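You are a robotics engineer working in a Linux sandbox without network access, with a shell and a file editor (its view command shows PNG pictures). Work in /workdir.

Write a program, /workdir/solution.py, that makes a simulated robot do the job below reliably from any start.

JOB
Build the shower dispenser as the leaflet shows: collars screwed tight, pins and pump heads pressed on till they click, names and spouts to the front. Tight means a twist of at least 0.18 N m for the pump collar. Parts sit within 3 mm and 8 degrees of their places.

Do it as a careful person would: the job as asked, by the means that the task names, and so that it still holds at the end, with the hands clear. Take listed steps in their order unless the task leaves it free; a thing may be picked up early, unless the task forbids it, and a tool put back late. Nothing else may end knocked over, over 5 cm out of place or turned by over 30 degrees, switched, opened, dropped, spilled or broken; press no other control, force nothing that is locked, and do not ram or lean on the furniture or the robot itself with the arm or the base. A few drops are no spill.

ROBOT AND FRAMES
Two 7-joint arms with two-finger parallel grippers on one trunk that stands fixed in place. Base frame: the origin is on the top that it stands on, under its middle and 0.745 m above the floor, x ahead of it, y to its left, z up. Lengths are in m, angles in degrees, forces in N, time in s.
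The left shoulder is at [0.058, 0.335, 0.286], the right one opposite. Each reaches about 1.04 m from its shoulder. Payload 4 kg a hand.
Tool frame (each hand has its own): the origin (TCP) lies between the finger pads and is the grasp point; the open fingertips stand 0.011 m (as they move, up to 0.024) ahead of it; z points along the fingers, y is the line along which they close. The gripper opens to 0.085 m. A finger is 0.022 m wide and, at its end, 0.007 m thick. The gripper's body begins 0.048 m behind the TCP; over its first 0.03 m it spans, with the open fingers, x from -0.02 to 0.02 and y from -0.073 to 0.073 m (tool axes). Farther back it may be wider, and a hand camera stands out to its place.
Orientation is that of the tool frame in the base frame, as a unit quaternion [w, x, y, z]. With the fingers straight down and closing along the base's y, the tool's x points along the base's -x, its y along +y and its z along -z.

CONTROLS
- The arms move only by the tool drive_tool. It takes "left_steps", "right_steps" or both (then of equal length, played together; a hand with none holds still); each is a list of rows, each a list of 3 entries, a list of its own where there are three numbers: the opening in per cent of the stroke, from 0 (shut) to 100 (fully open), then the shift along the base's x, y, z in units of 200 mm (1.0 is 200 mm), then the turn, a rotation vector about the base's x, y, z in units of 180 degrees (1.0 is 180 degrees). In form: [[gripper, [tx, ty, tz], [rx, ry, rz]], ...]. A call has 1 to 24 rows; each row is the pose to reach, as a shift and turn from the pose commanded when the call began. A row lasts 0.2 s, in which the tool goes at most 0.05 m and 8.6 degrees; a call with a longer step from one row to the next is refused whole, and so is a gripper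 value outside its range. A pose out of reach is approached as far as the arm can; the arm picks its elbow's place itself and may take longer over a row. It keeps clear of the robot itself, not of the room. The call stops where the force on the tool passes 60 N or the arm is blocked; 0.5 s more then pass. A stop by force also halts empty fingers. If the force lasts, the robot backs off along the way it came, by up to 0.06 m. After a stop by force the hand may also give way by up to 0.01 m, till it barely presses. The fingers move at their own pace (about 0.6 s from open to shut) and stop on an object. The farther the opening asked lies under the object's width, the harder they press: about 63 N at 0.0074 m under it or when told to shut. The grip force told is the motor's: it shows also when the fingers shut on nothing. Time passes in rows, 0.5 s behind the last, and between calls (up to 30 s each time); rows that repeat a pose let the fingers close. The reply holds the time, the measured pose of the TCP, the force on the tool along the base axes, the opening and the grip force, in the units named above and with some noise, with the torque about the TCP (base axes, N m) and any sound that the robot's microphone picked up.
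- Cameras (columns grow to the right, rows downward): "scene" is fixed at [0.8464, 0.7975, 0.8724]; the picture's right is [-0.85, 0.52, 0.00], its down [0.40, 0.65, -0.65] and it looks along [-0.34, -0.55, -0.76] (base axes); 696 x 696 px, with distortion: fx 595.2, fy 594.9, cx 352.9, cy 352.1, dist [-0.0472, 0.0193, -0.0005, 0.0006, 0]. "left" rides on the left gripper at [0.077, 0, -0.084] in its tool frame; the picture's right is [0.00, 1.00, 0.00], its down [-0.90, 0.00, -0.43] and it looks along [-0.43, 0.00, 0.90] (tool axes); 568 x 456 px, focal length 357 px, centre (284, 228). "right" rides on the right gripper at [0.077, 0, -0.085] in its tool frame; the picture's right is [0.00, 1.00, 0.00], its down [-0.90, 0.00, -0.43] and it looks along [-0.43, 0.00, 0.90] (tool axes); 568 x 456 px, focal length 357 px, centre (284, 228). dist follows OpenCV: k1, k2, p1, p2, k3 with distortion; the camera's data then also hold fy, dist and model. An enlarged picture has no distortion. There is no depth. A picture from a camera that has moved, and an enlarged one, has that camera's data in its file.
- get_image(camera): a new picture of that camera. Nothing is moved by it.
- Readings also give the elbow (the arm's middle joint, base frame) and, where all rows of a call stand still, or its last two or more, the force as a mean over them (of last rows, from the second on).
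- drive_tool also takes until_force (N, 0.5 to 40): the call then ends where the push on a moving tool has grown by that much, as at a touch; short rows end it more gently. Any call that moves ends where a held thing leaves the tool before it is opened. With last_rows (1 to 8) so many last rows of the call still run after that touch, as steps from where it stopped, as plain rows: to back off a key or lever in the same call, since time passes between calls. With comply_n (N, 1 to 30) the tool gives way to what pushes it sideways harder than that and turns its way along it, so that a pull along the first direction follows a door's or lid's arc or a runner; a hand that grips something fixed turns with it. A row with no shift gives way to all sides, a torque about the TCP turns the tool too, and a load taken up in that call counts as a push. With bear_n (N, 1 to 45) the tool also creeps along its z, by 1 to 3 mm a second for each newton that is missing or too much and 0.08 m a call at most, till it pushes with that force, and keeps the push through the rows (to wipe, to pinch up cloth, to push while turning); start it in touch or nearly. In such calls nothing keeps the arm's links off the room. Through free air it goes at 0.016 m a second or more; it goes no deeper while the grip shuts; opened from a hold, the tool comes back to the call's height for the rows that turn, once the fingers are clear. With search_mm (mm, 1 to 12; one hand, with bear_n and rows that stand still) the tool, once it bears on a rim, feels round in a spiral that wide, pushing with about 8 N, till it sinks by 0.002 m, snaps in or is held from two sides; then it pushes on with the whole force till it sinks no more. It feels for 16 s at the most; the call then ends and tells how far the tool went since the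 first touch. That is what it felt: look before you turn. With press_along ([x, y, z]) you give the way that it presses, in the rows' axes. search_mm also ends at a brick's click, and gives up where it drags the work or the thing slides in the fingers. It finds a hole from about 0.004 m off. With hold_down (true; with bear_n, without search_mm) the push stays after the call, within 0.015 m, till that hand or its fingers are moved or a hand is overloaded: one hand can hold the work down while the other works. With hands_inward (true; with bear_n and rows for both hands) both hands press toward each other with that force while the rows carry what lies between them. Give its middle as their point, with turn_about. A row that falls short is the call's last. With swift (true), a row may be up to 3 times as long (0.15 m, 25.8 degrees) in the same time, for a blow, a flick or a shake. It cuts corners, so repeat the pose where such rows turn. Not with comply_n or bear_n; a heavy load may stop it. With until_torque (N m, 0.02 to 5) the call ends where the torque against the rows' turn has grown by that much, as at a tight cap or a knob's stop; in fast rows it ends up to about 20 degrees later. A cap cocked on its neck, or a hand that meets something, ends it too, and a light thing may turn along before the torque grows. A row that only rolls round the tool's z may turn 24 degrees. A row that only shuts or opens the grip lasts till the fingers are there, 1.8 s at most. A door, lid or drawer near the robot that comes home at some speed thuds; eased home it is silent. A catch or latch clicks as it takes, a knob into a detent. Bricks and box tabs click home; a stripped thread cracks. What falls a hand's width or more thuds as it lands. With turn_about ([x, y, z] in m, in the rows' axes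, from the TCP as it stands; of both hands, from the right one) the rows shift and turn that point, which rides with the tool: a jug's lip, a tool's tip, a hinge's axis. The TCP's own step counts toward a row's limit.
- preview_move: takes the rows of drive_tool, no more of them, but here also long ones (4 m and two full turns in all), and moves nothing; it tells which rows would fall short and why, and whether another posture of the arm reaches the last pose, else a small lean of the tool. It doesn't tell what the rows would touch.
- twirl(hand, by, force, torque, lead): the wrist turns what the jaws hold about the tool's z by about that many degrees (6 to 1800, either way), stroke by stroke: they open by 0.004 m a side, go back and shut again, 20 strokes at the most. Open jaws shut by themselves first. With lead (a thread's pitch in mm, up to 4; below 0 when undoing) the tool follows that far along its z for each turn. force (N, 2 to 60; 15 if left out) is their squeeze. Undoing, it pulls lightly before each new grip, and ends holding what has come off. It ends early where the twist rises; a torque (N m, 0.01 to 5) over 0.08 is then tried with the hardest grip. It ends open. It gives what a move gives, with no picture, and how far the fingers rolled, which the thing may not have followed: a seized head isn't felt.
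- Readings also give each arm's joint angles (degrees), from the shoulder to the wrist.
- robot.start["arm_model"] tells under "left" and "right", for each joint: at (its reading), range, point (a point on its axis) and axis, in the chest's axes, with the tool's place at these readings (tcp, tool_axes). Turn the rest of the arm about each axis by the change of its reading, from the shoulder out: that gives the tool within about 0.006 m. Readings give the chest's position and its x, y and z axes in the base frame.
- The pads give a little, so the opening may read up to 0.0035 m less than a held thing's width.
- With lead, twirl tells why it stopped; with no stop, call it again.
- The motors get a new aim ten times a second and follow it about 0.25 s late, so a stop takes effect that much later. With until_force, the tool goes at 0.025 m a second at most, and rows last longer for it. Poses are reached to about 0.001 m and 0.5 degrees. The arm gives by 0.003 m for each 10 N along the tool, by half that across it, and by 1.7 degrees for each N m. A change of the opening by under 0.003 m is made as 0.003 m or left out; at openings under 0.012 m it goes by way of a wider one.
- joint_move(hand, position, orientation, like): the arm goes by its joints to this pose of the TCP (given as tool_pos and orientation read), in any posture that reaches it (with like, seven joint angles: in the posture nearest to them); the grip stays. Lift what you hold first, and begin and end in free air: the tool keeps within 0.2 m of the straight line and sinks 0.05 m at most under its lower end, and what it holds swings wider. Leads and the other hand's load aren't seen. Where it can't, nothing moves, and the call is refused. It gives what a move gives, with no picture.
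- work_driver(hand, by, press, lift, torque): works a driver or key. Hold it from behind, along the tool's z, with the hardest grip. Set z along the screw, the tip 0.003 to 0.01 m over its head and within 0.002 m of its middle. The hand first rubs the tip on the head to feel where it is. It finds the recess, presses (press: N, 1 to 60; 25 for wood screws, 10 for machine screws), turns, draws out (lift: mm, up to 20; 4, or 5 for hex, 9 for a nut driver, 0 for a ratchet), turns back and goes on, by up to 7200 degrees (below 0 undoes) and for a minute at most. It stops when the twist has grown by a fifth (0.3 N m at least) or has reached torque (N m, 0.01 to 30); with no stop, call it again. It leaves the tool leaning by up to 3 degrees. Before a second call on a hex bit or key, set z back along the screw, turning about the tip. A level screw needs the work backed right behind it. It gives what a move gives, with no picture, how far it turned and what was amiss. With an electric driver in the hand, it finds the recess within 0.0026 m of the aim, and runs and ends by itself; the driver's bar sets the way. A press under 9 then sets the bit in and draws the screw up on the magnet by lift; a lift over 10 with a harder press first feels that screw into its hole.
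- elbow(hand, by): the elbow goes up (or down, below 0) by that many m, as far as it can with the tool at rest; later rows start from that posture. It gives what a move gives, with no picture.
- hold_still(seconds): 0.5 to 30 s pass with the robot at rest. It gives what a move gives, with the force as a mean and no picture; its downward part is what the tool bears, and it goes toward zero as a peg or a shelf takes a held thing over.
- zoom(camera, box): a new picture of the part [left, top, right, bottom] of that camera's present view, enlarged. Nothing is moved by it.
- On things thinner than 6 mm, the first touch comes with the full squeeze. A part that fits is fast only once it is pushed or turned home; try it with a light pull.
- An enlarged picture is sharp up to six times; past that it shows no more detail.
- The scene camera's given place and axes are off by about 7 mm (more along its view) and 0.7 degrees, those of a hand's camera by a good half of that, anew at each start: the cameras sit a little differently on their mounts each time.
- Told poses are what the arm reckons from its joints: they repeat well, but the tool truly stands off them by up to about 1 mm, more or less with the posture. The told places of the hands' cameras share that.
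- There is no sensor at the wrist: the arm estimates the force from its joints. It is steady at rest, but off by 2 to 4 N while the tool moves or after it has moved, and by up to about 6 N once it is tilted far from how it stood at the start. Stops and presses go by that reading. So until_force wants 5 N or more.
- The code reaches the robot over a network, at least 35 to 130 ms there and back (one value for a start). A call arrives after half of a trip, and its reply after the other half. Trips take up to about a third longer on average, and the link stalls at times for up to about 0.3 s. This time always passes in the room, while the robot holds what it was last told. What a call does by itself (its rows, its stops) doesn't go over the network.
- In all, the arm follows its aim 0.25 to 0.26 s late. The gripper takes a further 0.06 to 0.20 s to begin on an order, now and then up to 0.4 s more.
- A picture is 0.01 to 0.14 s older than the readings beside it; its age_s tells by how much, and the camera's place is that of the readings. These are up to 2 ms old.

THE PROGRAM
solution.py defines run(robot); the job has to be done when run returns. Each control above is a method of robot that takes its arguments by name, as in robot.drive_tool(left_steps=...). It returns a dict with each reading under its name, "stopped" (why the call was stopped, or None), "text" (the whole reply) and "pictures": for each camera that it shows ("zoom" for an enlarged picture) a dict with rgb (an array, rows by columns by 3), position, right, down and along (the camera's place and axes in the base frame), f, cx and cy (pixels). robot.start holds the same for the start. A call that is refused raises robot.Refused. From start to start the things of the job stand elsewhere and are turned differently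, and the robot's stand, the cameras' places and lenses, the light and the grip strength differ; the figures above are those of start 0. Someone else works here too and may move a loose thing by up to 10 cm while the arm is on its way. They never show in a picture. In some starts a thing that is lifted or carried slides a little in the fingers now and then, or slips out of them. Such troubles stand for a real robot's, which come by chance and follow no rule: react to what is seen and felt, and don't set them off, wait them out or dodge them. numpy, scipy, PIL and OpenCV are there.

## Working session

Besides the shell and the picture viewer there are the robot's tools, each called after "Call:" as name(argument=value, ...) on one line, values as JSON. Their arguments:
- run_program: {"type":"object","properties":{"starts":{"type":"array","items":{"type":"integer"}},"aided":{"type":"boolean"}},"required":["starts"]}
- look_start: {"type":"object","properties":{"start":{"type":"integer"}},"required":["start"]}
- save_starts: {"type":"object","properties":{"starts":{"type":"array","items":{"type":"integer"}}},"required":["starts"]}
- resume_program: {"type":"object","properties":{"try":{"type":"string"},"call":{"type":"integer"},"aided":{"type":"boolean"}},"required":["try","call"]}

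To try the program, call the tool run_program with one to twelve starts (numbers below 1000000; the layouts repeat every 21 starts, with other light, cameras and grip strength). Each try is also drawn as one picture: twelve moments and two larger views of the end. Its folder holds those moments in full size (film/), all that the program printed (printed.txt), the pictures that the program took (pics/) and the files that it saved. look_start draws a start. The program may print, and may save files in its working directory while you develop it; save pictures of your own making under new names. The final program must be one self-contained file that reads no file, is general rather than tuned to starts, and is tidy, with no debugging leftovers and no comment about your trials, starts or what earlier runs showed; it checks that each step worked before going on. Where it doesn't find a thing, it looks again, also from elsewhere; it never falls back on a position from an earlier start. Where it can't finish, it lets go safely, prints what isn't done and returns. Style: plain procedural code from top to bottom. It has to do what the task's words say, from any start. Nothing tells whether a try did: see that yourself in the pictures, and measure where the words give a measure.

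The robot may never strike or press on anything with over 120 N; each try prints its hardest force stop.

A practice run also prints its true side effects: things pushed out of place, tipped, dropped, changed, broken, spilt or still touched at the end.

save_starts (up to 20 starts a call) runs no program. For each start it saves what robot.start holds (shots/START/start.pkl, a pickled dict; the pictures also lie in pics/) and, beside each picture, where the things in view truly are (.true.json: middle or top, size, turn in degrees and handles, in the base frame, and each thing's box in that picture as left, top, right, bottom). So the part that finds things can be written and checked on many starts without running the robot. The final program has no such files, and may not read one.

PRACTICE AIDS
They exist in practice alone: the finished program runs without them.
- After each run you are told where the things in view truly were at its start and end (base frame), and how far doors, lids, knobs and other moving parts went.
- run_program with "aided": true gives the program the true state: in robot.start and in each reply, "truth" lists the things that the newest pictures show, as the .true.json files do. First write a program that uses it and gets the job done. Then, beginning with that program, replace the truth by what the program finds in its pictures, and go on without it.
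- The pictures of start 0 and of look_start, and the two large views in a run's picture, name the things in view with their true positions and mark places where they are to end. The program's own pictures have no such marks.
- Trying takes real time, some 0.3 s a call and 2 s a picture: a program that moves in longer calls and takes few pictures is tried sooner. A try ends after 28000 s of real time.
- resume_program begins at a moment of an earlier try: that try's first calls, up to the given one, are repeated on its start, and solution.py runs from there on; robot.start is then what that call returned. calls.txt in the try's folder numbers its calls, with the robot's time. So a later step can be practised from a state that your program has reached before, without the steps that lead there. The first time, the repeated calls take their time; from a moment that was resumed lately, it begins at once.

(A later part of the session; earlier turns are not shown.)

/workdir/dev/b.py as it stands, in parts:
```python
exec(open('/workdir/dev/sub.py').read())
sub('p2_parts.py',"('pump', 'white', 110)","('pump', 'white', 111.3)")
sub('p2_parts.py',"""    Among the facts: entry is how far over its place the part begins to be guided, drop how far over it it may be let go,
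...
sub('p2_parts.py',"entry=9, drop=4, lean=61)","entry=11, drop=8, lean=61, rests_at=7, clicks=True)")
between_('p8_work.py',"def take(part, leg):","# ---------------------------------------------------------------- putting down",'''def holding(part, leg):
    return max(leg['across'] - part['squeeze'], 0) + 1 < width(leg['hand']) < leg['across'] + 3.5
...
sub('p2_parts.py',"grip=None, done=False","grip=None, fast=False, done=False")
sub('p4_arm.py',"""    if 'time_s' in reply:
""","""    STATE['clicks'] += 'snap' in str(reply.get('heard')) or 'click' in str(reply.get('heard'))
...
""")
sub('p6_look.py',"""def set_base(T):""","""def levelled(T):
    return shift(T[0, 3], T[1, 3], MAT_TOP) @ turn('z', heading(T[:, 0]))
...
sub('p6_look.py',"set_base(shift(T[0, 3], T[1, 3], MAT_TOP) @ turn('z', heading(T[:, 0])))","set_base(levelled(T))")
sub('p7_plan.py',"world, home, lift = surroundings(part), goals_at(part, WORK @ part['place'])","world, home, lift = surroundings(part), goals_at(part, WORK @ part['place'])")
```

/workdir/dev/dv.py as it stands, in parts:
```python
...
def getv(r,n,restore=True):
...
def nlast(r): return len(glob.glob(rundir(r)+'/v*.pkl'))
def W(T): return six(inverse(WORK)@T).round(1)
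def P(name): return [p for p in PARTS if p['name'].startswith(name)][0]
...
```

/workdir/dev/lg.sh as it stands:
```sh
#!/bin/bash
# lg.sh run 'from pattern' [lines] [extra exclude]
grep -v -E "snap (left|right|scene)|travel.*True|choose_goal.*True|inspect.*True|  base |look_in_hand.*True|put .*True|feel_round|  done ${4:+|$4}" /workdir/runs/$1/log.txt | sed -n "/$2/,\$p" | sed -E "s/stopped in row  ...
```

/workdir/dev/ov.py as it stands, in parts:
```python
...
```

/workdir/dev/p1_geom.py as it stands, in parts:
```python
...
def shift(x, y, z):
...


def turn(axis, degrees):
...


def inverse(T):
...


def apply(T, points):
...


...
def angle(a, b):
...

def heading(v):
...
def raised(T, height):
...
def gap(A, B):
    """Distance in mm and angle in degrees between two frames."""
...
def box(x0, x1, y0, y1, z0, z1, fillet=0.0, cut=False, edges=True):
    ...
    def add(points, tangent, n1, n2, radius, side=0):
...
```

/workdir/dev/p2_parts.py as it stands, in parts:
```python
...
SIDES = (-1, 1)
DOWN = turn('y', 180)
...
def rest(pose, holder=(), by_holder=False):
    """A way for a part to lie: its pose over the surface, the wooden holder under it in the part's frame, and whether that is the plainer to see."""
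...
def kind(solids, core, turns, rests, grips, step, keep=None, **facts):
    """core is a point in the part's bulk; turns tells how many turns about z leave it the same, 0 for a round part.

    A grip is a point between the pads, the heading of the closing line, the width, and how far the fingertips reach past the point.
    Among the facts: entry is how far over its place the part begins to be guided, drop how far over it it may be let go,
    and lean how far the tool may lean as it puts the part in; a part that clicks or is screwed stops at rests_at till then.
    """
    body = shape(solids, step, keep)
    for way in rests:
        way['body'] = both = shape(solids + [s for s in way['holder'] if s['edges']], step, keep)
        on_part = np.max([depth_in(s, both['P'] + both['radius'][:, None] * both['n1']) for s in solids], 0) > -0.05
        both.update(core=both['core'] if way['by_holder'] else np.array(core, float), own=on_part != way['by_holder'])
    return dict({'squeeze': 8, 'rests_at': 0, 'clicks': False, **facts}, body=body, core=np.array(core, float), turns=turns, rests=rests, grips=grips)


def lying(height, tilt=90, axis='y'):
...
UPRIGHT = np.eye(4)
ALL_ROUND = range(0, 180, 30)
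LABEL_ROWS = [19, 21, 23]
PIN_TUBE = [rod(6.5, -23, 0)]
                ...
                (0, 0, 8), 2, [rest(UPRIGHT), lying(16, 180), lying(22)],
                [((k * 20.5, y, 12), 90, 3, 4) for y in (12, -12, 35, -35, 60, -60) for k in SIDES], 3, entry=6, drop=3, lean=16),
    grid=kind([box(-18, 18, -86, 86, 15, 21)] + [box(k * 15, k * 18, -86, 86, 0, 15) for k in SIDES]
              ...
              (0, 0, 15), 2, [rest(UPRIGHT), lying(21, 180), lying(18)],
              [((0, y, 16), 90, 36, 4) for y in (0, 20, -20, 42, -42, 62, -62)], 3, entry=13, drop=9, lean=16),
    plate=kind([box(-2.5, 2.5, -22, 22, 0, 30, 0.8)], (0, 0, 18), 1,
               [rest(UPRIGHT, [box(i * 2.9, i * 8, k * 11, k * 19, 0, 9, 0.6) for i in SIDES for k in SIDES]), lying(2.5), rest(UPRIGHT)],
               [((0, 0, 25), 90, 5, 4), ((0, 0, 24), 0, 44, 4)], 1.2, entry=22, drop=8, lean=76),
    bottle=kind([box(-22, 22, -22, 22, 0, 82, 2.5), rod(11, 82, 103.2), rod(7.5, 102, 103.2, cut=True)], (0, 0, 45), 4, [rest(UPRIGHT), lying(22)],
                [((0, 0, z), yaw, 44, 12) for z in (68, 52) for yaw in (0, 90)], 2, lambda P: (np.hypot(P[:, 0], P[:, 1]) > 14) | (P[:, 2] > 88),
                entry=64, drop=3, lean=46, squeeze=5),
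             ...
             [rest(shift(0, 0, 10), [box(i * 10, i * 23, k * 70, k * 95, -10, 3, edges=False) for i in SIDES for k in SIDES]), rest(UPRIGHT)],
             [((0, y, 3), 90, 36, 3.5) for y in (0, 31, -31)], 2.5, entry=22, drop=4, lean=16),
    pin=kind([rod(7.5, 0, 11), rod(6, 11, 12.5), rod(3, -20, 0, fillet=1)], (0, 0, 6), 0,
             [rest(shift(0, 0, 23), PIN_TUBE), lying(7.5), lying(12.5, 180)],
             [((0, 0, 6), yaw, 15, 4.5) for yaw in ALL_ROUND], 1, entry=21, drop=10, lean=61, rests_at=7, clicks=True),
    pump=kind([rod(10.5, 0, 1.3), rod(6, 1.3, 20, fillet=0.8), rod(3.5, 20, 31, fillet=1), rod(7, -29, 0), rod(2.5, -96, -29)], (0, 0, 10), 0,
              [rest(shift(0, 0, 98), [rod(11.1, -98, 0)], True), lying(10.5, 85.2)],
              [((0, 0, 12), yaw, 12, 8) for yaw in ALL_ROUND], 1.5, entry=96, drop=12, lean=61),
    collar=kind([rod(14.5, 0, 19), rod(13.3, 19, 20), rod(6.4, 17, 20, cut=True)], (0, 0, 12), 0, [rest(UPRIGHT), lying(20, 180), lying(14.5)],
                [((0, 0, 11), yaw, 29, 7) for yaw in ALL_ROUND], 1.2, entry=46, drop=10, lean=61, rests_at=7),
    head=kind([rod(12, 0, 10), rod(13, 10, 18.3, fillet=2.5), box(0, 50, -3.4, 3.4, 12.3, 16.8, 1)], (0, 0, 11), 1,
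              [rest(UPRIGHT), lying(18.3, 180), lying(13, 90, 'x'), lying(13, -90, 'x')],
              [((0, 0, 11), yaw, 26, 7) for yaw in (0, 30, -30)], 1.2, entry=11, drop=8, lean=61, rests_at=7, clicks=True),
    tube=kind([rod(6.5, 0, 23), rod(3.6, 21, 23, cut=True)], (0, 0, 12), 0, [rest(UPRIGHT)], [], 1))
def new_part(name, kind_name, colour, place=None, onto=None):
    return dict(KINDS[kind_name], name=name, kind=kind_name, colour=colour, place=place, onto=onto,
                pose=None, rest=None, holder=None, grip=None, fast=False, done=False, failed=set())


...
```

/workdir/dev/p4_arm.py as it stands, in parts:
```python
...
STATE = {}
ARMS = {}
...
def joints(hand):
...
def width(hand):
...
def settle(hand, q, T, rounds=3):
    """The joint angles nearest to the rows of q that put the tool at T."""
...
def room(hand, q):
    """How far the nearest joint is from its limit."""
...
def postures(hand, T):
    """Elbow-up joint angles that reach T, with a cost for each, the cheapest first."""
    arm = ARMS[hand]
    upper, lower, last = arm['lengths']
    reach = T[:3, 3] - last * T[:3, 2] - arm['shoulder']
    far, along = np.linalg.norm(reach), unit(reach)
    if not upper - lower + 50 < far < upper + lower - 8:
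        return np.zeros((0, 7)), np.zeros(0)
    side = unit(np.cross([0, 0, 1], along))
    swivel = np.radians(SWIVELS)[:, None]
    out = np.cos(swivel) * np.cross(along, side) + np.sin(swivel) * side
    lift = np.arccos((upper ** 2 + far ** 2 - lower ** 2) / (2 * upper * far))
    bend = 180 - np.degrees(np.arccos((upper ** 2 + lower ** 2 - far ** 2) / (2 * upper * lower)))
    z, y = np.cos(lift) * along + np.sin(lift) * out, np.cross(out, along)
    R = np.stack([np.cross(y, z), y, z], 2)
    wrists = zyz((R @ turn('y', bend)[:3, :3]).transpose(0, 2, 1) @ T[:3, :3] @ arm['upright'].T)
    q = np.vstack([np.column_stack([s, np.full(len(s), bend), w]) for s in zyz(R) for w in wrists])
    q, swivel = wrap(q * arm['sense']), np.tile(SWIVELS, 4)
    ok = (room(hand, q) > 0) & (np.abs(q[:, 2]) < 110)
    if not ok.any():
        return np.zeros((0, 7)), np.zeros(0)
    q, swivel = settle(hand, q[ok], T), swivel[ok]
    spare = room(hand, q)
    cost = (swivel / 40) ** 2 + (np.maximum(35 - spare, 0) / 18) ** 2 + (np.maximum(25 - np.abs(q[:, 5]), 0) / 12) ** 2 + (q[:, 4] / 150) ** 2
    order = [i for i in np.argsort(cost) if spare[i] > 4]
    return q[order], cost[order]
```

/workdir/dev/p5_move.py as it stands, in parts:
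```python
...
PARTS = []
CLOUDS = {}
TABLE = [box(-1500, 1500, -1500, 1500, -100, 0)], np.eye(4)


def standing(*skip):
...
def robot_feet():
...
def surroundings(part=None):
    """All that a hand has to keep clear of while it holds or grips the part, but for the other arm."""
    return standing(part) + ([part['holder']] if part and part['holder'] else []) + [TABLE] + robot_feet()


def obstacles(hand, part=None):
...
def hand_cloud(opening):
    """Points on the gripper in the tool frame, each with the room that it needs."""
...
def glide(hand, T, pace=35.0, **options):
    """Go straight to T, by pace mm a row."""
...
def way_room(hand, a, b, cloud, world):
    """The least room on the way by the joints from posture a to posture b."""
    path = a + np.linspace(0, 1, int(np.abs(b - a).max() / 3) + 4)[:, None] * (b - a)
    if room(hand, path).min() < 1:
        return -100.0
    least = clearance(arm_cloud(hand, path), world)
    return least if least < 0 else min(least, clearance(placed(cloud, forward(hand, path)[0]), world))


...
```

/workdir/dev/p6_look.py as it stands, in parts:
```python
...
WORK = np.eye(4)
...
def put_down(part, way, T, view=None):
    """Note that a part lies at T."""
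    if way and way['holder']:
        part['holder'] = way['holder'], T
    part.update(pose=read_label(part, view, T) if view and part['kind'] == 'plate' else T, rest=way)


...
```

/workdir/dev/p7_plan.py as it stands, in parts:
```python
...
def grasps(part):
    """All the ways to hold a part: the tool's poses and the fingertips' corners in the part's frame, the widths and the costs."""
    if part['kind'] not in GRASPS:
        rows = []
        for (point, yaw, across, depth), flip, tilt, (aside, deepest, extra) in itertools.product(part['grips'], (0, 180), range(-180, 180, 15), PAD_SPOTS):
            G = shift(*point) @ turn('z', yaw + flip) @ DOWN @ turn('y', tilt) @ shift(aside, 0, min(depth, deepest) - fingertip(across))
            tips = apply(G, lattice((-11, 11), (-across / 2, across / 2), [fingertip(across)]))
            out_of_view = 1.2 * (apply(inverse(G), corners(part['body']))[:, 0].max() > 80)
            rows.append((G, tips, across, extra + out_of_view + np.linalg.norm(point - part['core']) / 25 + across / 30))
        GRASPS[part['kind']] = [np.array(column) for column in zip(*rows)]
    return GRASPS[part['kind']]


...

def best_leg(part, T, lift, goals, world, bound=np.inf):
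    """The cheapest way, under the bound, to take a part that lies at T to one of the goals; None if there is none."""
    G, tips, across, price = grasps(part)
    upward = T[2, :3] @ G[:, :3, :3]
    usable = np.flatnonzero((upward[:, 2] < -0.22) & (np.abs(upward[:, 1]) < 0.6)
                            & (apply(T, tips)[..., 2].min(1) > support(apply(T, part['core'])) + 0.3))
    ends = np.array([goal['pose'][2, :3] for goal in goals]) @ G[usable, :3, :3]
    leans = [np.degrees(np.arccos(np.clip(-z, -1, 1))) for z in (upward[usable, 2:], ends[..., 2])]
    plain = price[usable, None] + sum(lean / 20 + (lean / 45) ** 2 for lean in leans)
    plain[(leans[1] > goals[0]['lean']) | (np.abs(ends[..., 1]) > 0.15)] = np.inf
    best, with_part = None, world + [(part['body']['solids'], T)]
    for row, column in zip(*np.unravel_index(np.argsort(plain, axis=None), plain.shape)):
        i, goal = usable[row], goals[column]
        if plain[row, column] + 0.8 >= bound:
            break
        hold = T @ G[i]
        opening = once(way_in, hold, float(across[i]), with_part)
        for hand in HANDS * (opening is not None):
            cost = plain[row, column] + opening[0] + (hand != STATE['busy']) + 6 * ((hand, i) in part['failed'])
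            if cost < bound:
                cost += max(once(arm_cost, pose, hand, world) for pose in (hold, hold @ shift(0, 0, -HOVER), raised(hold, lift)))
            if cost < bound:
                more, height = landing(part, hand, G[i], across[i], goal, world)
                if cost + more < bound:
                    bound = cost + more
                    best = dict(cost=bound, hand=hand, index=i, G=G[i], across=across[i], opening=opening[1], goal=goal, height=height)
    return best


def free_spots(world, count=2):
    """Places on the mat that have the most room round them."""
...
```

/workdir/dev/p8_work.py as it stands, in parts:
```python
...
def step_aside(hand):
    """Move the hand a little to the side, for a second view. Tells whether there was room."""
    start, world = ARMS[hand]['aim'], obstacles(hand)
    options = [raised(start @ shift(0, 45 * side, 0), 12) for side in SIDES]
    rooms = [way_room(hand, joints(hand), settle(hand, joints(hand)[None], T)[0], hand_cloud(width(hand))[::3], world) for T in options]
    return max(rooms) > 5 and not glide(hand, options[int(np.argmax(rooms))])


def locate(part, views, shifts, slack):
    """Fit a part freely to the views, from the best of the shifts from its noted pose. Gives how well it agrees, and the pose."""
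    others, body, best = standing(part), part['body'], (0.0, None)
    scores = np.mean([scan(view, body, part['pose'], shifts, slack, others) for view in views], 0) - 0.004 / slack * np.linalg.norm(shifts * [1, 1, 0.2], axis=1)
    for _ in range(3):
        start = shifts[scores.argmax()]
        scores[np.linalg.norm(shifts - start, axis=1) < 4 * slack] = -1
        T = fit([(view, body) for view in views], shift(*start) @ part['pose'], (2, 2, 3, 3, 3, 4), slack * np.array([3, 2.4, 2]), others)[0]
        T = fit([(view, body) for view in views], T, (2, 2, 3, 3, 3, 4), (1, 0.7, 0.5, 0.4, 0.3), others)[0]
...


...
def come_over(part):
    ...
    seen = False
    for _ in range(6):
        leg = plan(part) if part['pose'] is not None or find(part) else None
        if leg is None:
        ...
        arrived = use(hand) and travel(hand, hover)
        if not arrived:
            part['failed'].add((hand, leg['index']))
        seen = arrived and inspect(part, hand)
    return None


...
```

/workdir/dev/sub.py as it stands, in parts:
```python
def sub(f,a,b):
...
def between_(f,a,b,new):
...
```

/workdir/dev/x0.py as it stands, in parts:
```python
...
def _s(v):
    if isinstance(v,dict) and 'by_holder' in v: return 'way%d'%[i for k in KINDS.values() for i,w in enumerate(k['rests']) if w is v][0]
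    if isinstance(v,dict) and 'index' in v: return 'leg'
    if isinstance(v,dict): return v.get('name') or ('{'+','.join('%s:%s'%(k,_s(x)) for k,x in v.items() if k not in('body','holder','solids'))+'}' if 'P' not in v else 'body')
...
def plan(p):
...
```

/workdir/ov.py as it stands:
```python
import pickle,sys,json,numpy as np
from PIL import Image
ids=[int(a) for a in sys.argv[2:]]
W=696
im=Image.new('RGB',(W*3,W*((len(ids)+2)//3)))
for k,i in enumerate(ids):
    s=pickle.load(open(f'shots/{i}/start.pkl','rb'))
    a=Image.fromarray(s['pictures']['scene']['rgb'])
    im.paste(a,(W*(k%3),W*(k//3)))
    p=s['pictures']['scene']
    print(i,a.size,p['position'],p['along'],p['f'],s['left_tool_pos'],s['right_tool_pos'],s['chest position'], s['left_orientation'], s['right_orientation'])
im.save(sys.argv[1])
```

```bash
cd /workdir && dev/lg.sh 018_start8 '===== orange name' 60 'recognise|seek.*False|look_from' | head -24; echo ...; dev/lg.sh 018_start8 '===== locking bar' 400 'recognise|seek.*False|look_from|short|FORCE|changed by' | head -70
```

```text
 457 708.7 ===== orange name plate
 457 708.7 plan orange name plate ('left', '2.4', 21.0, 'W[ 171.9 -175.4 45.3 179.8 0.2 90.1]', 'W[ 30.1 0. 56.9 180. 0. 90. ]', '1.7', False)
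 463 716.0 plan orange name plate ('left', '2.3', 21.0, 'W[ 170.6 -175.1 45.3 179.9 0.2 89.9]', 'W[ 30.1 0. 56.9 180. 0. 90. ]', '1.7', False)
 468 723.3 take orange name plate leg -> True
 475 731.5 ## drive_tool {'stopped': 'the force on the tool changed by as much as was asked; the commanded pose now li'} [-1.0, -1.8, -0.6] 0.00 34.4
 476 749.6 ## drive_tool {'the left tool went since the first touch': [0.00, -0.00, -0.00]} [-7.1, 1.4, 7.6] 0.00 34.6
 476 749.6 short 0.99
 477 751.3 MOVED drive_tool name plate [30. -1. 29.] -> [30. -1. 27.] tilt 1 1 yaw 45.0 45.0 in tool [-1. -1. 2.] dist 32
 478 752.5 MOVED drive_tool name plate [30. -1. 27.] -> [30. -1. 27.] tilt 1 5 yaw 45.0 45.0 in tool [ 1. -3. 17.] dist 49
 485 756.8 measured W[31. 0.2 12.2 -0.1 1.7 -0.2] 0.90
 485 756.8 ===== blue name plate
 485 756.8 plan blue name plate ('left', '2.4', 21.0, 'W[ 171.2 -257.9 45.9 179.8 0.2 90. ]', 'W[ 30. 62. 56.9 180. 0. 90. ]', '1.7', False)
 491 764.2 plan blue name plate ('left', '2.3', 21.0, 'W[ 170.2 -257.4 45.9 179.8 0.2 89.8]', 'W[ 30. 62. 56.9 180. 0. 90. ]', '1.7', False)
 496 771.8 ## drive_tool {'stopped': 'LEFT} [0.8, -2.0, -0.4] 0.0 29.0
 496 771.8 take blue name plate leg -> True
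 496 771.8 put blue name plate leg -> False
 500 780.5 TRUTH unknown name plate [ 170. -258. 16.] 45.0 0 off 242
 501 780.5 seek blue name plate scene arr(28, 3) -> True cpu1.2
 501 780.5 survey (blue name plate) -> None cpu1.3
 501 780.5 find blue name plate -> True cpu1.3
 501 780.5 plan blue name plate ('left', '2.7', 21.0, 'W[ 171.5 -258.1 45.9 -179.8 -0.2 -90.1]', 'W[ 30. 62. 56.9 180. 0. -90. ]', '1.7', False)
 506 790.8 plan blue name plate ('left', '2.3', 21.0, 'W[ 170.2 -257.1 45.9 -179.8 -0.2 -90. ]', 'W[ 30. 62. 56.9 180. 0. -90. ]', '1.7', False)
 511 798.7 take blue name plate leg -> True
 519 808.4 short 1.76
...
 646 1004.3 ===== locking bar
 646 1004.3 plan locking bar ('left', '4.0', 52.0, 'W[156. 1.2 31.1 179.9 0.2 -89.9]', 'W[ 0. 0. 111.3 -180. 0. -90. ]', '0.0', False)
 652 1011.1 plan locking bar ('left', '4.0', 52.0, 'W[155. 0.6 31.3 179.9 0.2 -89.9]', 'W[ 0. 0. 111.3 -180. 0. -90. ]', '0.0', False)
 657 1018.8 take locking bar leg -> True
 673 1033.4 measured W[ -0.1 0.6 89.4 0.7 -1.2 179.9] 0.97
 673 1033.4 ===== first pin
 673 1033.4 plan first pin ('left', '2.3', 31.0, 'W[ 182.1 196.9 49.1 -179.7 0.1 -105.5]', 'W[ 0. -100. 120.5 -180. 0. -90. ]', '1.1', False)
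 678 1041.0 plan first pin ('left', '2.3', 31.0, 'W[ 181.4 196. 49.1 -179.6 0.1 -106. ]', 'W[ 0. -100. 120.5 180. 0. -120. ]', '1.0', False)
 683 1048.8 take first pin leg -> True
 685 1051.5 ## joint_move {'stopped': 'stopped (left hand): LEFT} [-1.1, -3.1, 0.7] 0.00 0.1
 685 1051.5 travel left W[ -0.1 -99.7 171.1 180. 0. -120. ] first pin -> False
 685 1051.5 put first pin leg -> False
 690 1060.5 seek first pin scene arr(28, 3) -> True
 690 1060.5 survey (first pin) -> None
 690 1060.5 find first pin -> True
 690 1060.5 plan first pin ('left', '2.6', 31.0, 'W[166.1 47.8 27.6 179.7 -0.1 88.3]', 'W[ 153.2 7.6 27.5 -179.7 -0. -90. ]', '0.0', True) cpu9.9
 695 1079.6 plan first pin ('left', '2.6', 31.0, 'W[164.5 47.3 27.6 179.7 -0. 88.4]', 'W[ 153.2 7.6 27.5 -179.7 -0. -90. ]', '0.0', True) cpu9.3
 700 1096.9 take first pin leg -> True
 708 1113.9 plan first pin ('left', '12.0', 31.0, 'W[153.2 -6.2 24.1 179.5 -60. 90.5]', 'W[ 0. -116.1 114.8 180. 30. -90. ]', '7.7', False) cpu1.1
 714 1131.7 plan first pin ('left', '11.6', 31.0, 'W[154. -6.1 23.9 179.4 -60.6 90.5]', 'W[ 8. -86.1 114.8 180. 30. 60. ]', '8.5', False)
 719 1140.4 take first pin leg -> True
 728 1161.8 ## drive_tool {'stopped': 'LEFT} [-2.1, -1.7, -2.6] 0.00 0.0
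 728 1161.8 travel left W[ 153. -7.7 62.3 -179.9 -60.2 89.7] first pin -> False
 728 1161.8 put first pin leg -> False cpu2.5
 733 1171.9 seek first pin scene arr(28, 3) -> True
 733 1171.9 survey (first pin) -> None
 733 1171.9 find first pin -> True
 733 1171.9 plan first pin ('left', '2.6', 31.0, 'W[152.3 -11.7 24.9 180. -0. 44.7]', 'W[153. 5.4 24.9 180. 0. 60. ]', '0.0', True) cpu6.6
 738 1187.8 plan first pin ('left', '2.0', 31.0, 'W[151.2 -12. 24.9 180. -0. 44.6]', 'W[153. 5.4 24.9 180. 0. 60. ]', '0.0', True) cpu6.3
 743 1201.5 take first pin leg -> True
 751 1210.1 plan first pin ('left', '2.0', 31.0, 'W[153. 5.4 24.9 180. 0. 60. ]', 'W[153. 5.4 24.9 180. 0. 60. ]', '0.0', True) cpu6.4
 755 1219.3 plan first pin ('left', '2.0', 31.0, 'W[153.5 6.4 24.9 180. 0. 60.3]', 'W[153. 5.4 24.9 180. 0. 60. ]', '0.0', True) cpu6.0
 760 1232.5 take first pin leg -> True
 768 1240.9 plan first pin ('left', '2.0', 31.0, 'W[153. 5.4 24.9 180. 0. 60. ]', 'W[153. 5.4 24.9 180. 0. 60. ]', '0.0', True) cpu5.8
 772 1249.5 plan first pin ('left', '2.0', 31.0, 'W[153.8 6.3 24.9 180. 0. 60.5]', 'W[153. 5.4 24.9 180. 0. 60. ]', '0.0', True) cpu6.3
 777 1263.1 take first pin leg -> True
 785 1271.6 plan first pin ('left', '2.0', 31.0, 'W[153. 5.4 24.9 180. 0. 60. ]', 'W[153. 5.4 24.9 180. 0. 60. ]', '0.0', True) cpu6.3
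 789 1280.8 plan first pin ('left', '2.0', 31.0, 'W[153.9 5.9 24.9 180. 0. 60.5]', 'W[153. 5.4 24.9 180. 0. 60. ]', '0.0', True) cpu6.3
 794 1294.6 take first pin leg -> True
 802 1303.1 plan first pin ('left', '2.0', 31.0, 'W[153. 5.4 24.9 180. 0. 60. ]', 'W[153. 5.4 24.9 180. 0. 60. ]', '0.0', True) cpu6.4
 806 1312.6 plan first pin ('left', '2.0', 31.0, 'W[153.8 6.7 24.9 180. 0. 60.5]', 'W[153. 5.4 24.9 180. 0. 60. ]', '0.0', True) cpu6.0
 811 1326.0 take first pin leg -> True
 819 1334.5 plan first pin ('left', '2.0', 31.0, 'W[153. 5.4 24.9 180. 0. 60. ]', 'W[153. 5.4 24.9 180. 0. 60. ]', '0.0', True) cpu5.6
 823 1342.9 plan first pin ('left', '2.0', 31.0, 'W[153.4 6.4 24.9 180. 0. 60.3]', 'W[153. 5.4 24.9 180. 0. 60. ]', '0.0', True) cpu5.8
 828 1356.2 take first pin leg -> True
 836 1364.7 plan first pin ('left', '2.0', 31.0, 'W[153. 5.4 24.9 180. 0. 60. ]', 'W[153. 5.4 24.9 180. 0. 60. ]', '0.0', True) cpu6.4
 840 1373.9 plan first pin ('left', '2.0', 31.0, 'W[153.3 6.5 24.9 180. 0. 60.2]', 'W[153. 5.4 24.9 180. 0. 60. ]', '0.0', True) cpu6.3
 845 1387.5 take first pin leg -> True
 853 1395.9 FAILED first pin W[ 153. 5.4 11.3 -180. -0. -120. ]
 855 1400.6 END cpu 509.21
```

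```bash
cd /workdir && dev/lg.sh 018_start2 '===== first pin' 400 'recognise|seek.*False|look_from' | head -32; dev/lg.sh 018_start10 '===== pump of the green' 400 'recognise|seek.*False|look_from' | head -12
```

```text
 333 495.6 ===== first pin
 333 495.6 plan first pin ('left', '2.2', 31.0, 'W[181.5 194.4 48.2 179.8 0.1 44.9]', 'W[ 0. -100. 120.5 180. 0. 90. ]', '0.0', False)
 338 503.9 plan first pin ('left', '2.2', 31.0, 'W[181.1 193.7 48.2 179.8 0.1 45. ]', 'W[ 0. -100. 120.5 180. 0. 60. ]', '0.0', False)
 343 512.2 take first pin leg -> True
 350 521.7 ## drive_tool {'stopped': 'the force on the tool changed by as much as was asked; the commanded pose now li'} [-0.7, -0.2, 1.9] 0.01 29.3
 353 524.2 ## drive_tool {'heard': 'snap'} [-2.0, -0.1, 13.9] 0.01 29.9
 354 525.0 push_home left 50 -> True
 354 525.0 short 1.43
 363 531.5 measured W[ 0.2 -100.5 95.3 -0.1 0.1 60.5] 0.99
 363 531.5 ===== second pin
 363 531.5 plan second pin ('left', '4.5', 31.0, 'W[ 180. 287.8 27.2 -180. 0.9 -116.9]', 'W[ 147.4 -208.1 27. 180. -0. 30. ]', '0.0', True) cpu10.1
 368 556.9 plan second pin ('left', '4.5', 31.0, 'W[ 177.2 287.4 27. -179.9 -0.3 -116.5]', 'W[ 147.4 -208.1 27. 180. -0. 30. ]', '0.0', True) cpu10.8
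 373 575.2 take second pin leg -> True
 380 592.9 ## drive_tool {'stopped': 'the force on the tool changed by as much as was asked; the commanded pose now li'} [0.5, 0.5, 2.8] 0.01 30.6
 380 592.9 short 3.72
 386 599.7 ## drive_tool {'stopped': 'the force on the tool changed by as much as was asked; the commanded pose now li'} [0.2, 0.1, 2.9] 0.01 30.4
 386 599.7 short 3.77
 392 606.4 ## drive_tool {'stopped': 'the force on the tool changed by as much as was asked; the commanded pose now li'} [-1.2, -0.3, 2.3] 0.01 30.4
 392 606.4 short 4.11
 398 613.1 ## drive_tool {'stopped': 'the force on the tool changed by as much as was asked; the commanded pose now li'} [-0.9, 0.5, 2.7] 0.01 30.3
 398 613.1 short 3.67
 404 619.9 ## drive_tool {'stopped': 'the force on the tool changed by as much as was asked; the commanded pose now li'} [-1.7, 0.8, 3.1] 0.01 30.3
 404 619.9 short 3.62
 410 626.6 ## drive_tool {'stopped': 'the force on the tool changed by as much as was asked; the commanded pose now li'} [0.4, 0.1, 2.6] 0.01 30.5
 410 626.6 short 3.74
 416 633.5 ## drive_tool {'stopped': 'the force on the tool changed by as much as was asked; the commanded pose now li'} [-0.6, 0.4, 2.4] 0.01 30.2
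 416 633.5 short 3.74
 422 639.8 short 3.13
 428 646.2 short 3.10
 434 652.7 short 2.85
 437 656.6 plan second pin ('left', '12.0', 31.0, 'W[ 141.5 -211.5 23.1 180. -60. 30. ]', 'W[ 0. 116.1 114.8 180. 30. 90. ]', '8.2', False)
 443 670.6 plan second pin ('left', '12.0', 31.0, 'W[ 143.8 -211. 22.9 -180. -60.4 29.2]', 'W[ 0. 116.1 114.8 180. 30. 90. ]', '8.2', False) cpu1.0
 573 825.7 ===== pump green bottle
 573 825.7 plan pump green bottle ('left', '2.1', 28.0, 'W[-33.9 339.1 126.2 179.7 0.2 164.7]', 'W[ 0. -62. 139.4 180. 0. 120. ]', '0.0', False)
 578 831.2 TRUTH unknown dosing pump [-33. 339. 66.] 45.0 0 off 99
 578 831.2 inspect pump green bottle left -> False cpu1.9
 587 841.0 seek pump green bottle scene arr(28, 3) -> True cpu8.1
 587 841.0 survey (pump green bottle) -> None cpu8.2
 587 841.0 find pump green bottle -> True cpu8.2
 587 841.0 plan pump green bottle ('left', '2.5', 28.0, 'W[-33.9 339.1 126.2 179.7 -0.1 104.7]', 'W[ 0. -62. 139.4 180. 0. 90. ]', '0.0', False)
 592 854.8 inspect pump green bottle left -> False cpu2.6
 601 862.5 seek pump green bottle scene arr(28, 3) -> True cpu8.1
 601 862.5 survey (pump green bottle) -> None cpu8.1
 601 862.5 find pump green bottle -> True cpu8.1
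```

```bash
cd /workdir && sed -E 's/ of the / /g; s/  +/ /g; s/([0-9]\.[0-9][0-9])[0-9]+/\1/g' runs/018_start2/log.txt | sed -n '/===== second pin/,$p' | cut -c1-150 | head -22;  sed -E 's/ of the / /g; s/  +/ /g; s/([0-9]\.[0-9][0-9])[0-9]+/\1/g' runs/018_start2/log.txt | sed -n '/^ 437/,$p' | cut -c1-170 | head -34
```

```text
 363 531.5 ===== second pin
 363 531.5 plan second pin ('left', '4.5', 31.0, 'W[ 180. 287.8 27.2 -180. 0.9 -116.9]', 'W[ 147.4 -208.1 27. 180. -0. 30. ]', '0.0', True) cpu10.1
 366 555.8 travel left W[ 179.5 286.8 97.2 -180. 0.9 -116.9] -> True cpu0.1
 368 556.9 snap left #103 f848
 368 556.9 inspect second pin left -> True cpu0.1
 368 556.9 plan second pin ('left', '4.5', 31.0, 'W[ 177.2 287.4 27. -179.9 -0.3 -116.5]', 'W[ 147.4 -208.1 27. 180. -0. 30. ]', '0.0', True) cpu10.8
 373 575.2 take second pin leg -> True cpu0.0
 376 588.1 travel left W[ 147.7 -208. 66.3 180. -0. 30. ] second pin -> True cpu0.5
 378 589.2 snap left #104 f693
 378 589.2 look_in_hand second pin left -> True cpu0.0
 378 589.2 choose_goal second pin leg True -> True cpu0.0
 380 592.9 ## drive_tool {'stopped': 'stopped in row 5 (left hand): the force on the tool changed by as much as was asked; the commanded pose now li'}
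 380 592.9 short 3.72
 382 594.9 travel left W[ 147.8 -207.9 66.4 180. 0.2 30.1] second pin -> True cpu0.0
 384 596.0 snap left #105 f696
 384 596.0 look_in_hand second pin left -> True cpu0.0
 384 596.0 choose_goal second pin leg True -> True cpu0.0
 386 599.7 ## drive_tool {'stopped': 'stopped in row 5 (left hand): the force on the tool changed by as much as was asked; the commanded pose now li'}
 386 599.7 short 3.77
 388 601.6 travel left W[ 148.1 -207.8 66.3 180. 0.3 30.1] second pin -> True cpu0.0
 390 602.7 snap left #106 f694
 390 602.7 look_in_hand second pin left -> True cpu0.0
 437 656.6 put second pin leg -> True cpu1.4
 437 656.6 plan second pin ('left', '12.0', 31.0, 'W[ 141.5 -211.5 23.1 180. -60. 30. ]', 'W[ 0. 116.1 114.8 180. 30. 90. ]', '8.2', False) cpu0.9
 441 669.5 travel left W[ 89. -241.8 58. 180. -60. 30. ] -> True cpu0.1
 443 670.6 snap left #114 f875
 443 670.6 recognise second pin left [ 385.28 -163.45 19.5 ] 12 -> (0.76,way2,W[ 156.6 -203.8 12. -180. 0. -135.1]) cpu0.3
 443 670.6 inspect second pin left -> True cpu0.5
 443 670.6 plan second pin ('left', '12.0', 31.0, 'W[ 143.8 -211. 22.9 -180. -60.4 29.2]', 'W[ 0. 116.1 114.8 180. 30. 90. ]', '8.2', False) cpu1.0
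 448 679.5 take second pin leg -> True cpu0.0
 450 680.8 REFUSED joint_move it found no way there; nothing moved
 452 691.7 travel left W[ -0. 115.5 165.7 180. 30. 90. ] second pin -> True cpu0.3
 454 692.7 snap left #115 f519
 455 692.7 snap left #116 f802
 455 692.7 look_in_hand second pin left -> True cpu0.4
 455 692.7 base [ 0.6 -0.6 -0.4 -0.1 -0.1 0.1]
 455 692.7 choose_goal second pin leg True -> True cpu0.7
 458 702.7 travel left W[ 152.5 -211.6 68.1 -180. -38.6 90.1] second pin -> True cpu0.6
 460 703.8 snap left #117 f786
 460 703.8 look_in_hand second pin left -> True cpu0.0
 460 703.8 choose_goal second pin leg True -> True cpu0.0
 462 707.1 short -0.12
 465 710.0 put second pin leg -> True cpu2.5
 465 710.0 plan second pin ('left', '2.3', 31.0, 'W[ 152.6 -204.3 26.4 -179.9 -0.1 90. ]', 'W[ 152.6 -204.3 26.4 -179.9 0. 30. ]', '0.0', True) cpu8.7
 469 724.4 travel left W[ 152.7 -204.3 96.4 -179.9 -0.1 90. ] -> True cpu0.1
 471 725.5 snap left #118 f852
 471 725.5 inspect second pin left -> True cpu0.1
 471 725.5 plan second pin ('left', '2.2', 31.0, 'W[ 151.1 -206.2 26.4 -179.9 -0.5 89.6]', 'W[ 152.6 -204.3 26.4 -179.9 0. 30. ]', '0.0', True) cpu8.6
 476 741.5 take second pin leg -> True cpu0.0
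 477 745.3 travel left W[ 152.5 -204.4 65.8 -179.9 0. 30. ] second pin -> True cpu0.0
 479 746.4 snap left #119 f702
 479 746.4 look_in_hand second pin left -> True cpu0.0
 479 746.4 choose_goal second pin leg True -> True cpu0.0
 481 750.0 ## drive_tool {'stopped': 'stopped in row 5 (left hand): the force on the tool changed by as much as was asked; the commanded pose now li'} [-0.4, -0.1, 1.7] 0
 481 750.0 short 5.66
 483 752.1 travel left W[ 152.7 -204.3 65.8 -179.9 0.1 29.9] second pin -> True cpu0.0
```

```bash
cd /workdir && python dev/ov.py 018_start2:103,104,114,116,117,118 c3 s0.8
```

```text
(no output)
```

View /workdir/m.png

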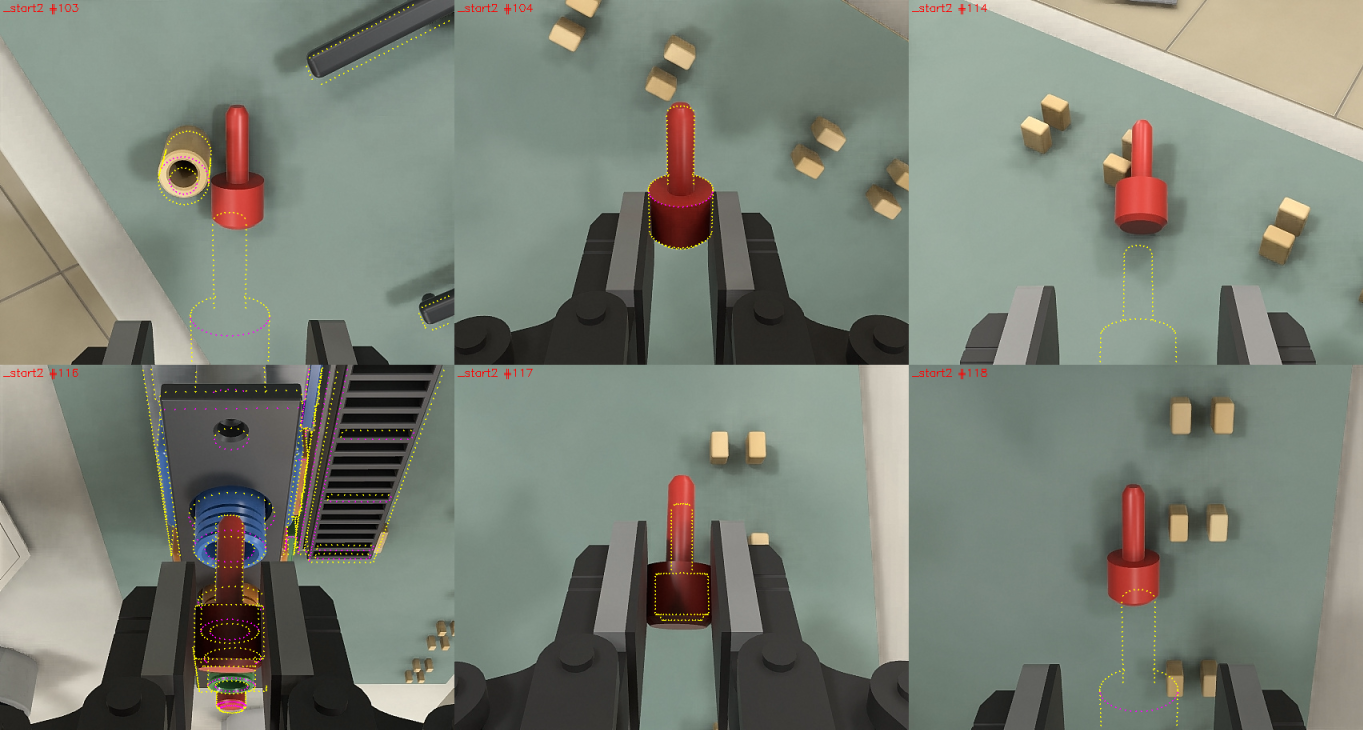

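```bash
cd /workdir && cat > dev/d3.py <<'E'
exec(open('/workdir/dev/dv.py').read())
v=getv('018_start2',104)
for p in PARTS:
    if p['holder']: print(p['name'],W(p['holder'][1]))
print([apply(inverse(WORK),s) for s in free_spots(surroundings(P('second pin')))])
for r,n in(('018_start11','first pin'),('018_start12','second pin')):
    v=getv(r,nlast(r));p=P(n);print(r,W(p['pose']),[i for i,w in enumerate(p['rests']) if w is p['rest']])
    for q in PARTS:
        if q['kind'] in('tube','pin') and q['pose'] is not None: print('   ',q['name'],W(q['pose']),q['holder'] and W(q['holder'][1]))
E
python dev/d3.py; grep -E "pin|tube" runs/018_start11/log.txt | grep -E "recog|seek" | sed -E 's/  +/ /g' | cut -c1-140 | head; grep -E "pin|tube" runs/018_start12/log.txt | grep -E "recog|seek" | sed -E 's/  +/ /g' | cut -c1-140 | head
```

```text
locking bar [ 154.8   -0.6    9.3   -0.2    0.1 -179.9]
first pin [181.  193.6  22.5  -0.   -0.1  45. ]
pump of the green bottle [-34.4 255.5  97.3   0.   -0.2  44.8]
pump of the orange bottle [-34.5 337.7  97.3   0.   -0.2  44.6]
pump of the blue bottle [-34.3 173.4  97.4   0.   -0.2  44.4]
[array([   3.73, -235.73,   -0.59]), array([ 153.5 , -204.61,   -0.51])]
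018_start11 [198.5 208.4   7.3 172.9  89.6 -35.9] [1]
    first pin [198.5 208.4   7.3 172.9  89.6 -35.9] None
    second pin [197.6 260.    7.3  49.3  89.9 -86.4] None
    empty tube [181.2 264.5  -0.3  -0.1   0.   44.9] None
    empty tube [181.2 194.2  -0.2  -0.1   0.   44.9] None
018_start12 [167.2 208.8   7.6   1.2  89.7  19.9] [1]
    first pin [  0.1 -99.8  95.7   0.4   0.1  90.2] [180.7 264.8  23.    0.1   0.   44.8]
    second pin [167.2 208.8   7.6   1.2  89.7  19.9] None
    empty tube [177.8 195.9   0.1   0.    0.   45. ] None
 51 46.5 recognise first pin scene [708.21 101.22 29. ] 15.52 -> (0.87,way1,W[ 197.9 209.7 7.5 -179.8 89.7 -28.6]) cpu0.4
 51 46.5 seek first pin scene arr(28, 3) -> True cpu0.6
 52 46.5 recognise second pin scene [708.21 101.22 29. ] 15.52 -> (0.00,None,None) cpu0.1
 53 46.5 recognise second pin scene [741.21 142.47 19.5 ] 15.52 -> (0.85,way1,W[ 197. 261.4 7.5 -5.2 90. -140.9]) cpu0.3
 53 46.5 seek second pin scene arr(28, 3) -> True cpu0.9
 155 264.6 recognise empty tube scene [737.09 146.59 24. ] 11.78 -> (0.94,way0,W[180.6 265.8 -0. 0. -0. 44.9]) cpu0.1
 155 264.6 seek empty tube scene arr(28, 3) -> True cpu0.3
 156 264.6 recognise empty tube scene [686.21 98.47 24. ] 11.78 -> (1.00,way0,W[180.5 195.5 -0. 0. -0. 44.9]) cpu0.1
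 156 264.6 seek empty tube scene arr(28, 3) -> True cpu0.4
 59 48.2 recognise first pin scene [732.62 151.7 41. ] 15.52 -> (0.97,way0,W[175.5 265.9 23. 0. -0. 45.1]) cpu0.2
 59 48.2 seek first pin scene arr(28, 3) -> True cpu0.4
 60 48.2 recognise second pin scene [694.12 113.2 41. ] 15.52 -> (0.87,way1,W[166.1 209.3 7.5 -3.2 89.7 15.6]) cpu0.2
 60 48.2 seek second pin scene arr(28, 3) -> True cpu0.4
 259 450.2 recognise empty tube scene [684.5 102.2 24. ] 11.78 -> (1.00,way0,W[176.8 196.4 -0. 0. 0. 45.1]) cpu0.1
 259 450.2 seek empty tube scene arr(28, 3) -> True cpu0.3
```

```bash
cd /workdir && python - <<'E'
import sys;sys.path.insert(0,'dev')
from sub import *
# grips with a general closing line
sub('p2_parts.py',"ALL_ROUND = range(0, 180, 30)\n","ALONG_X, ALONG_Y, ALONG_Z = turn('z', 90), np.eye(4), turn('x', 90)\nALL_ROUND = [turn('z', yaw) for yaw in range(0, 180, 30)]\n")
sub('p2_parts.py',"A grip is a point between the pads, the heading of the closing line, the width,","A grip is a point between the pads, a turn that takes y to the closing line, the width,")
sub('p2_parts.py',"((k * 20.5, y, 12), 90, 3, 4)","((k * 20.5, y, 12), ALONG_X, 3, 4)")
sub('p2_parts.py',"((0, y, 16), 90, 36, 4)","((0, y, 16), ALONG_X, 36, 4)")
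sub('p2_parts.py',"""0, 9, 0.6) for i in SIDES for k in SIDES]), lying(2.5), rest(UPRIGHT)],
               [((0, 0, 25), 90, 5, 4), ((0, 0, 24), 0, 44, 4)]""","""0, 9, edges=False) for i in SIDES for k in SIDES]), lying(2.5)],
               [((0, 0, 25), ALONG_X, 5, 4), ((0, 0, 24), ALONG_Y, 44, 4), ((0, 0, 15), ALONG_Z, 30, 4)]""")
sub('p2_parts.py',"[((0, 0, z), yaw, 44, 12) for z in (68, 52) for yaw in (0, 90)]","[((0, 0, z), line, 44, 12) for z in (68, 52) for line in (ALONG_X, ALONG_Y)] + [((0, 0, 94), line, 22, 7) for line in ALL_ROUND]")
sub('p2_parts.py',"((0, y, 3), 90, 36, 3.5)","((0, y, 3), ALONG_X, 36, 3.5)")
sub('p2_parts.py',"[((0, 0, 6), yaw, 15, 4.5) for yaw in ALL_ROUND], 1,","[((0, 0, z), line, across, 4.5) for z, across in ((6, 15), (8, 15), (-12, 6)) for line in ALL_ROUND] + [((0, 0, -3.7), ALONG_Z, 32.5, 4.5)],\n             1,")
sub('p2_parts.py',"[((0, 0, 12), yaw, 12, 8) for yaw in ALL_ROUND]","[((0, 0, z), line, across, 8) for z, across in ((12, 12), (-15, 14)) for line in ALL_ROUND]")
sub('p2_parts.py',"[((0, 0, 11), yaw, 29, 7) for yaw in ALL_ROUND]","[((0, 0, 11), line, 29, 7) for line in ALL_ROUND] + [((0, 0, 10), ALONG_Z, 20, 7)]")
sub('p2_parts.py',"[((0, 0, 11), yaw, 26, 7) for yaw in (0, 30, -30)]","[((0, 0, 11), turn('z', yaw), 26, 7) for yaw in (0, 30, -30)] + [((0, 0, 9.2), ALONG_Z, 18.3, 7)]")
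sub('p2_parts.py',"failed=set())","failed=[])")
sub('p7_plan.py',"for (point, yaw, across, depth), flip","for (point, line, across, depth), flip")
sub('p7_plan.py',"shift(*point) @ turn('z', yaw + flip) @ DOWN","shift(*point) @ line @ turn('z', flip) @ DOWN")
sub('p7_plan.py',"6 * ((hand, i) in part['failed'])","mishaps(part, hand, hold)")
sub('p7_plan.py',"def best_leg(",'''def mishaps(part, hand, hold):
    """What a grasp costs for being like those that the hand has tried in vain."""
    gaps = [gap(hold, T) for h, T in part['failed'] if h == hand]
    return sum(8 * max(1 - far / 80 - turned / 60, 0) for far, turned in gaps)


def best_leg(''')
sub('p8_work.py',"""        if not arrived:
            part['failed'].add((hand, leg['index']))""","""        if not arrived:
            part['failed'] += [(hand, part['pose'] @ leg['G'])] * 3""")
sub('p8_work.py',"    part['failed'].add((hand, leg['index']))\n    back_off","    part['failed'].append((hand, hold))\n    back_off")
sub('p8_work.py',"    for _ in range(6):\n        leg = plan","    for _ in range(14):\n        leg = plan")
sub('p7_plan.py',"hand=hand, index=i, G","hand=hand, G")
sub('x0.py',"'index' in v","'across' in v")
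# wall behind the pole, limits, stretch
sub('p5_move.py',"+ [TABLE] + robot_feet()","+ [TABLE, BEHIND_TRUNK] + robot_feet()")
sub('p5_move.py',"TABLE = [box(-1500, 1500, -1500, 1500, -100, 0)], np.eye(4)\n","TABLE = [box(-1500, 1500, -1500, 1500, -100, 0)], np.eye(4)\nBEHIND_TRUNK = [box(-1000, -20, -28, 28, 0, 1200)], np.eye(4)\n")
sub('p5_move.py',"    if room(hand, path).min() < 1:","    if room(hand, b) < min(room(hand, a), 1) - 0.1:")
sub('p4_arm.py',"+ (q[:, 4] / 150) ** 2","+ (q[:, 4] / 150) ** 2\n    cost += (max(45 - bend, 0) / 16) ** 2")
between_('p8_work.py',"    start, world = ARMS[hand]['aim'], obstacles(hand)","def locate",'''    start, world = ARMS[hand]['aim'], obstacles(hand)
    for x, y in ((0, 45), (0, -45), (-35, 0), (35, 0)):
        T = raised(start @ shift(x, y, 0), 12)
        q = settle(hand, joints(hand)[None], T)[0]
        if len(postures(hand, T)[0]) and room(hand, q) > 8 and way_room(hand, joints(hand), q, hand_cloud(width(hand))[::3], world) > 8:
            return not glide(hand, T)
    return False


''')
# holders
sub('p6_look.py',"""    if way and way['holder']:
        part['holder']""","""    if way and way['holder'] and (not part['holder'] or way['holder'][0]['edges'] or gap(part['holder'][1], T)[0] < 15):
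        part['holder']""")
E
cat > dev/tp2.py <<'E'
exec(open('/workdir/dev/dv.py').read())
def chain(p,n=4):
    for leg_no in range(n):
        t=time.time();leg=plan(p)
        if not leg: print(p['name'],'NO PLAN',W(p['pose']),'%.1fs'%(time.time()-t));break
        a=p['pose']@leg['G'];b=leg['goal']['pose']@leg['G']
        f=lambda T:'%s lean%2.0f x%4.0f'%(W(T)[:3].round(),angle(T[:3,2],[0,0,-1]),heading((inverse(WORK)@T)[:,0]))
        print('%-14s'%p['name'][:14],leg['hand'][0],'c%.1f'%leg['cost'],'w',leg['across'],leg['opening'],f(a),'->',f(b),'h%.1f'%leg['height'],'STOP' if leg['goal']['way'] else '','%.1fs'%(time.time()-t))
        STATE['busy']=leg['hand'];p.update(pose=leg['goal']['pose'],rest=leg['goal']['way'])
        if not leg['goal']['way']: break
if __name__=='__main__':
  for a in sys.argv[1:]:
    r,n=a.split(':');getv(r,nlast(r));print('==',r)
    for q in PARTS: q['failed']=[]
    chain(P(n))
E
python dev/tp2.py '018_start11:first pin' '018_start11:second pin' '018_start12:second pin' '018_start8:first pin' '018_start4:orange b' '018_start5:green b' '018_start13:orange b'
```

```text
== 018_start11
first pin      l c3.7 w 6.0 22.0 [209. 203.  27.] lean 0 x -29 -> [ 129. -312.   28.] lean 0 x -90 h0.0 STOP 19.5s
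first pin      l c11.6 w 15.0 31.0 [ 129. -278.   24.] lean60 x -90 -> [   0. -116.  117.] lean30 x -90 h5.4  1.8s
== 018_start11
second pin     l c5.8 w 6.0 22.0 [207. 270.  28.] lean15 x  44 -> [ 129. -314.   29.] lean15 x -90 h0.0 STOP 17.5s
second pin     l c11.6 w 15.0 31.0 [ 129. -278.   24.] lean60 x -90 -> [ -8. 114. 117.] lean30 x 120 h5.4  1.7s
== 018_start12
second pin     l c3.4 w 6.0 22.0 [156. 205.  27.] lean 0 x  19 -> [154.  18.  27.] lean 0 x -90 h0.0 STOP 24.5s
second pin     l c11.6 w 15.0 31.0 [154. -16.  24.] lean60 x  90 -> [  0. 116. 117.] lean30 x  90 h6.1  1.9s
== 018_start8
first pin      l c11.0 w 6.0 22.0 [153. -14.  32.] lean45 x -90 -> [153.  32.  25.] lean45 x -90 h0.0 STOP 38.3s
first pin      l c11.6 w 15.0 31.0 [153. -10.  22.] lean60 x  90 -> [   0. -116.  117.] lean30 x -90 h5.6  2.1s
== 018_start4
orange bottle  r c14.6 w 22 38.0 [ -76. -514.   19.] lean60 x  87 -> [  8.   0. 115.] lean30 x  -0 h0.0  1.3s
== 018_start5
green bottle   r c14.5 w 22 38.0 [-118. -530.   18.] lean60 x  71 -> [  8. -62. 115.] lean30 x  -0 h0.0  2.1s
== 018_start13
orange bottle  r c15.3 w 22 38.0 [-179. -481.   23.] lean64 x -14 -> [ 14.  -8. 114.] lean30 x -30 h0.0  3.1s
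```

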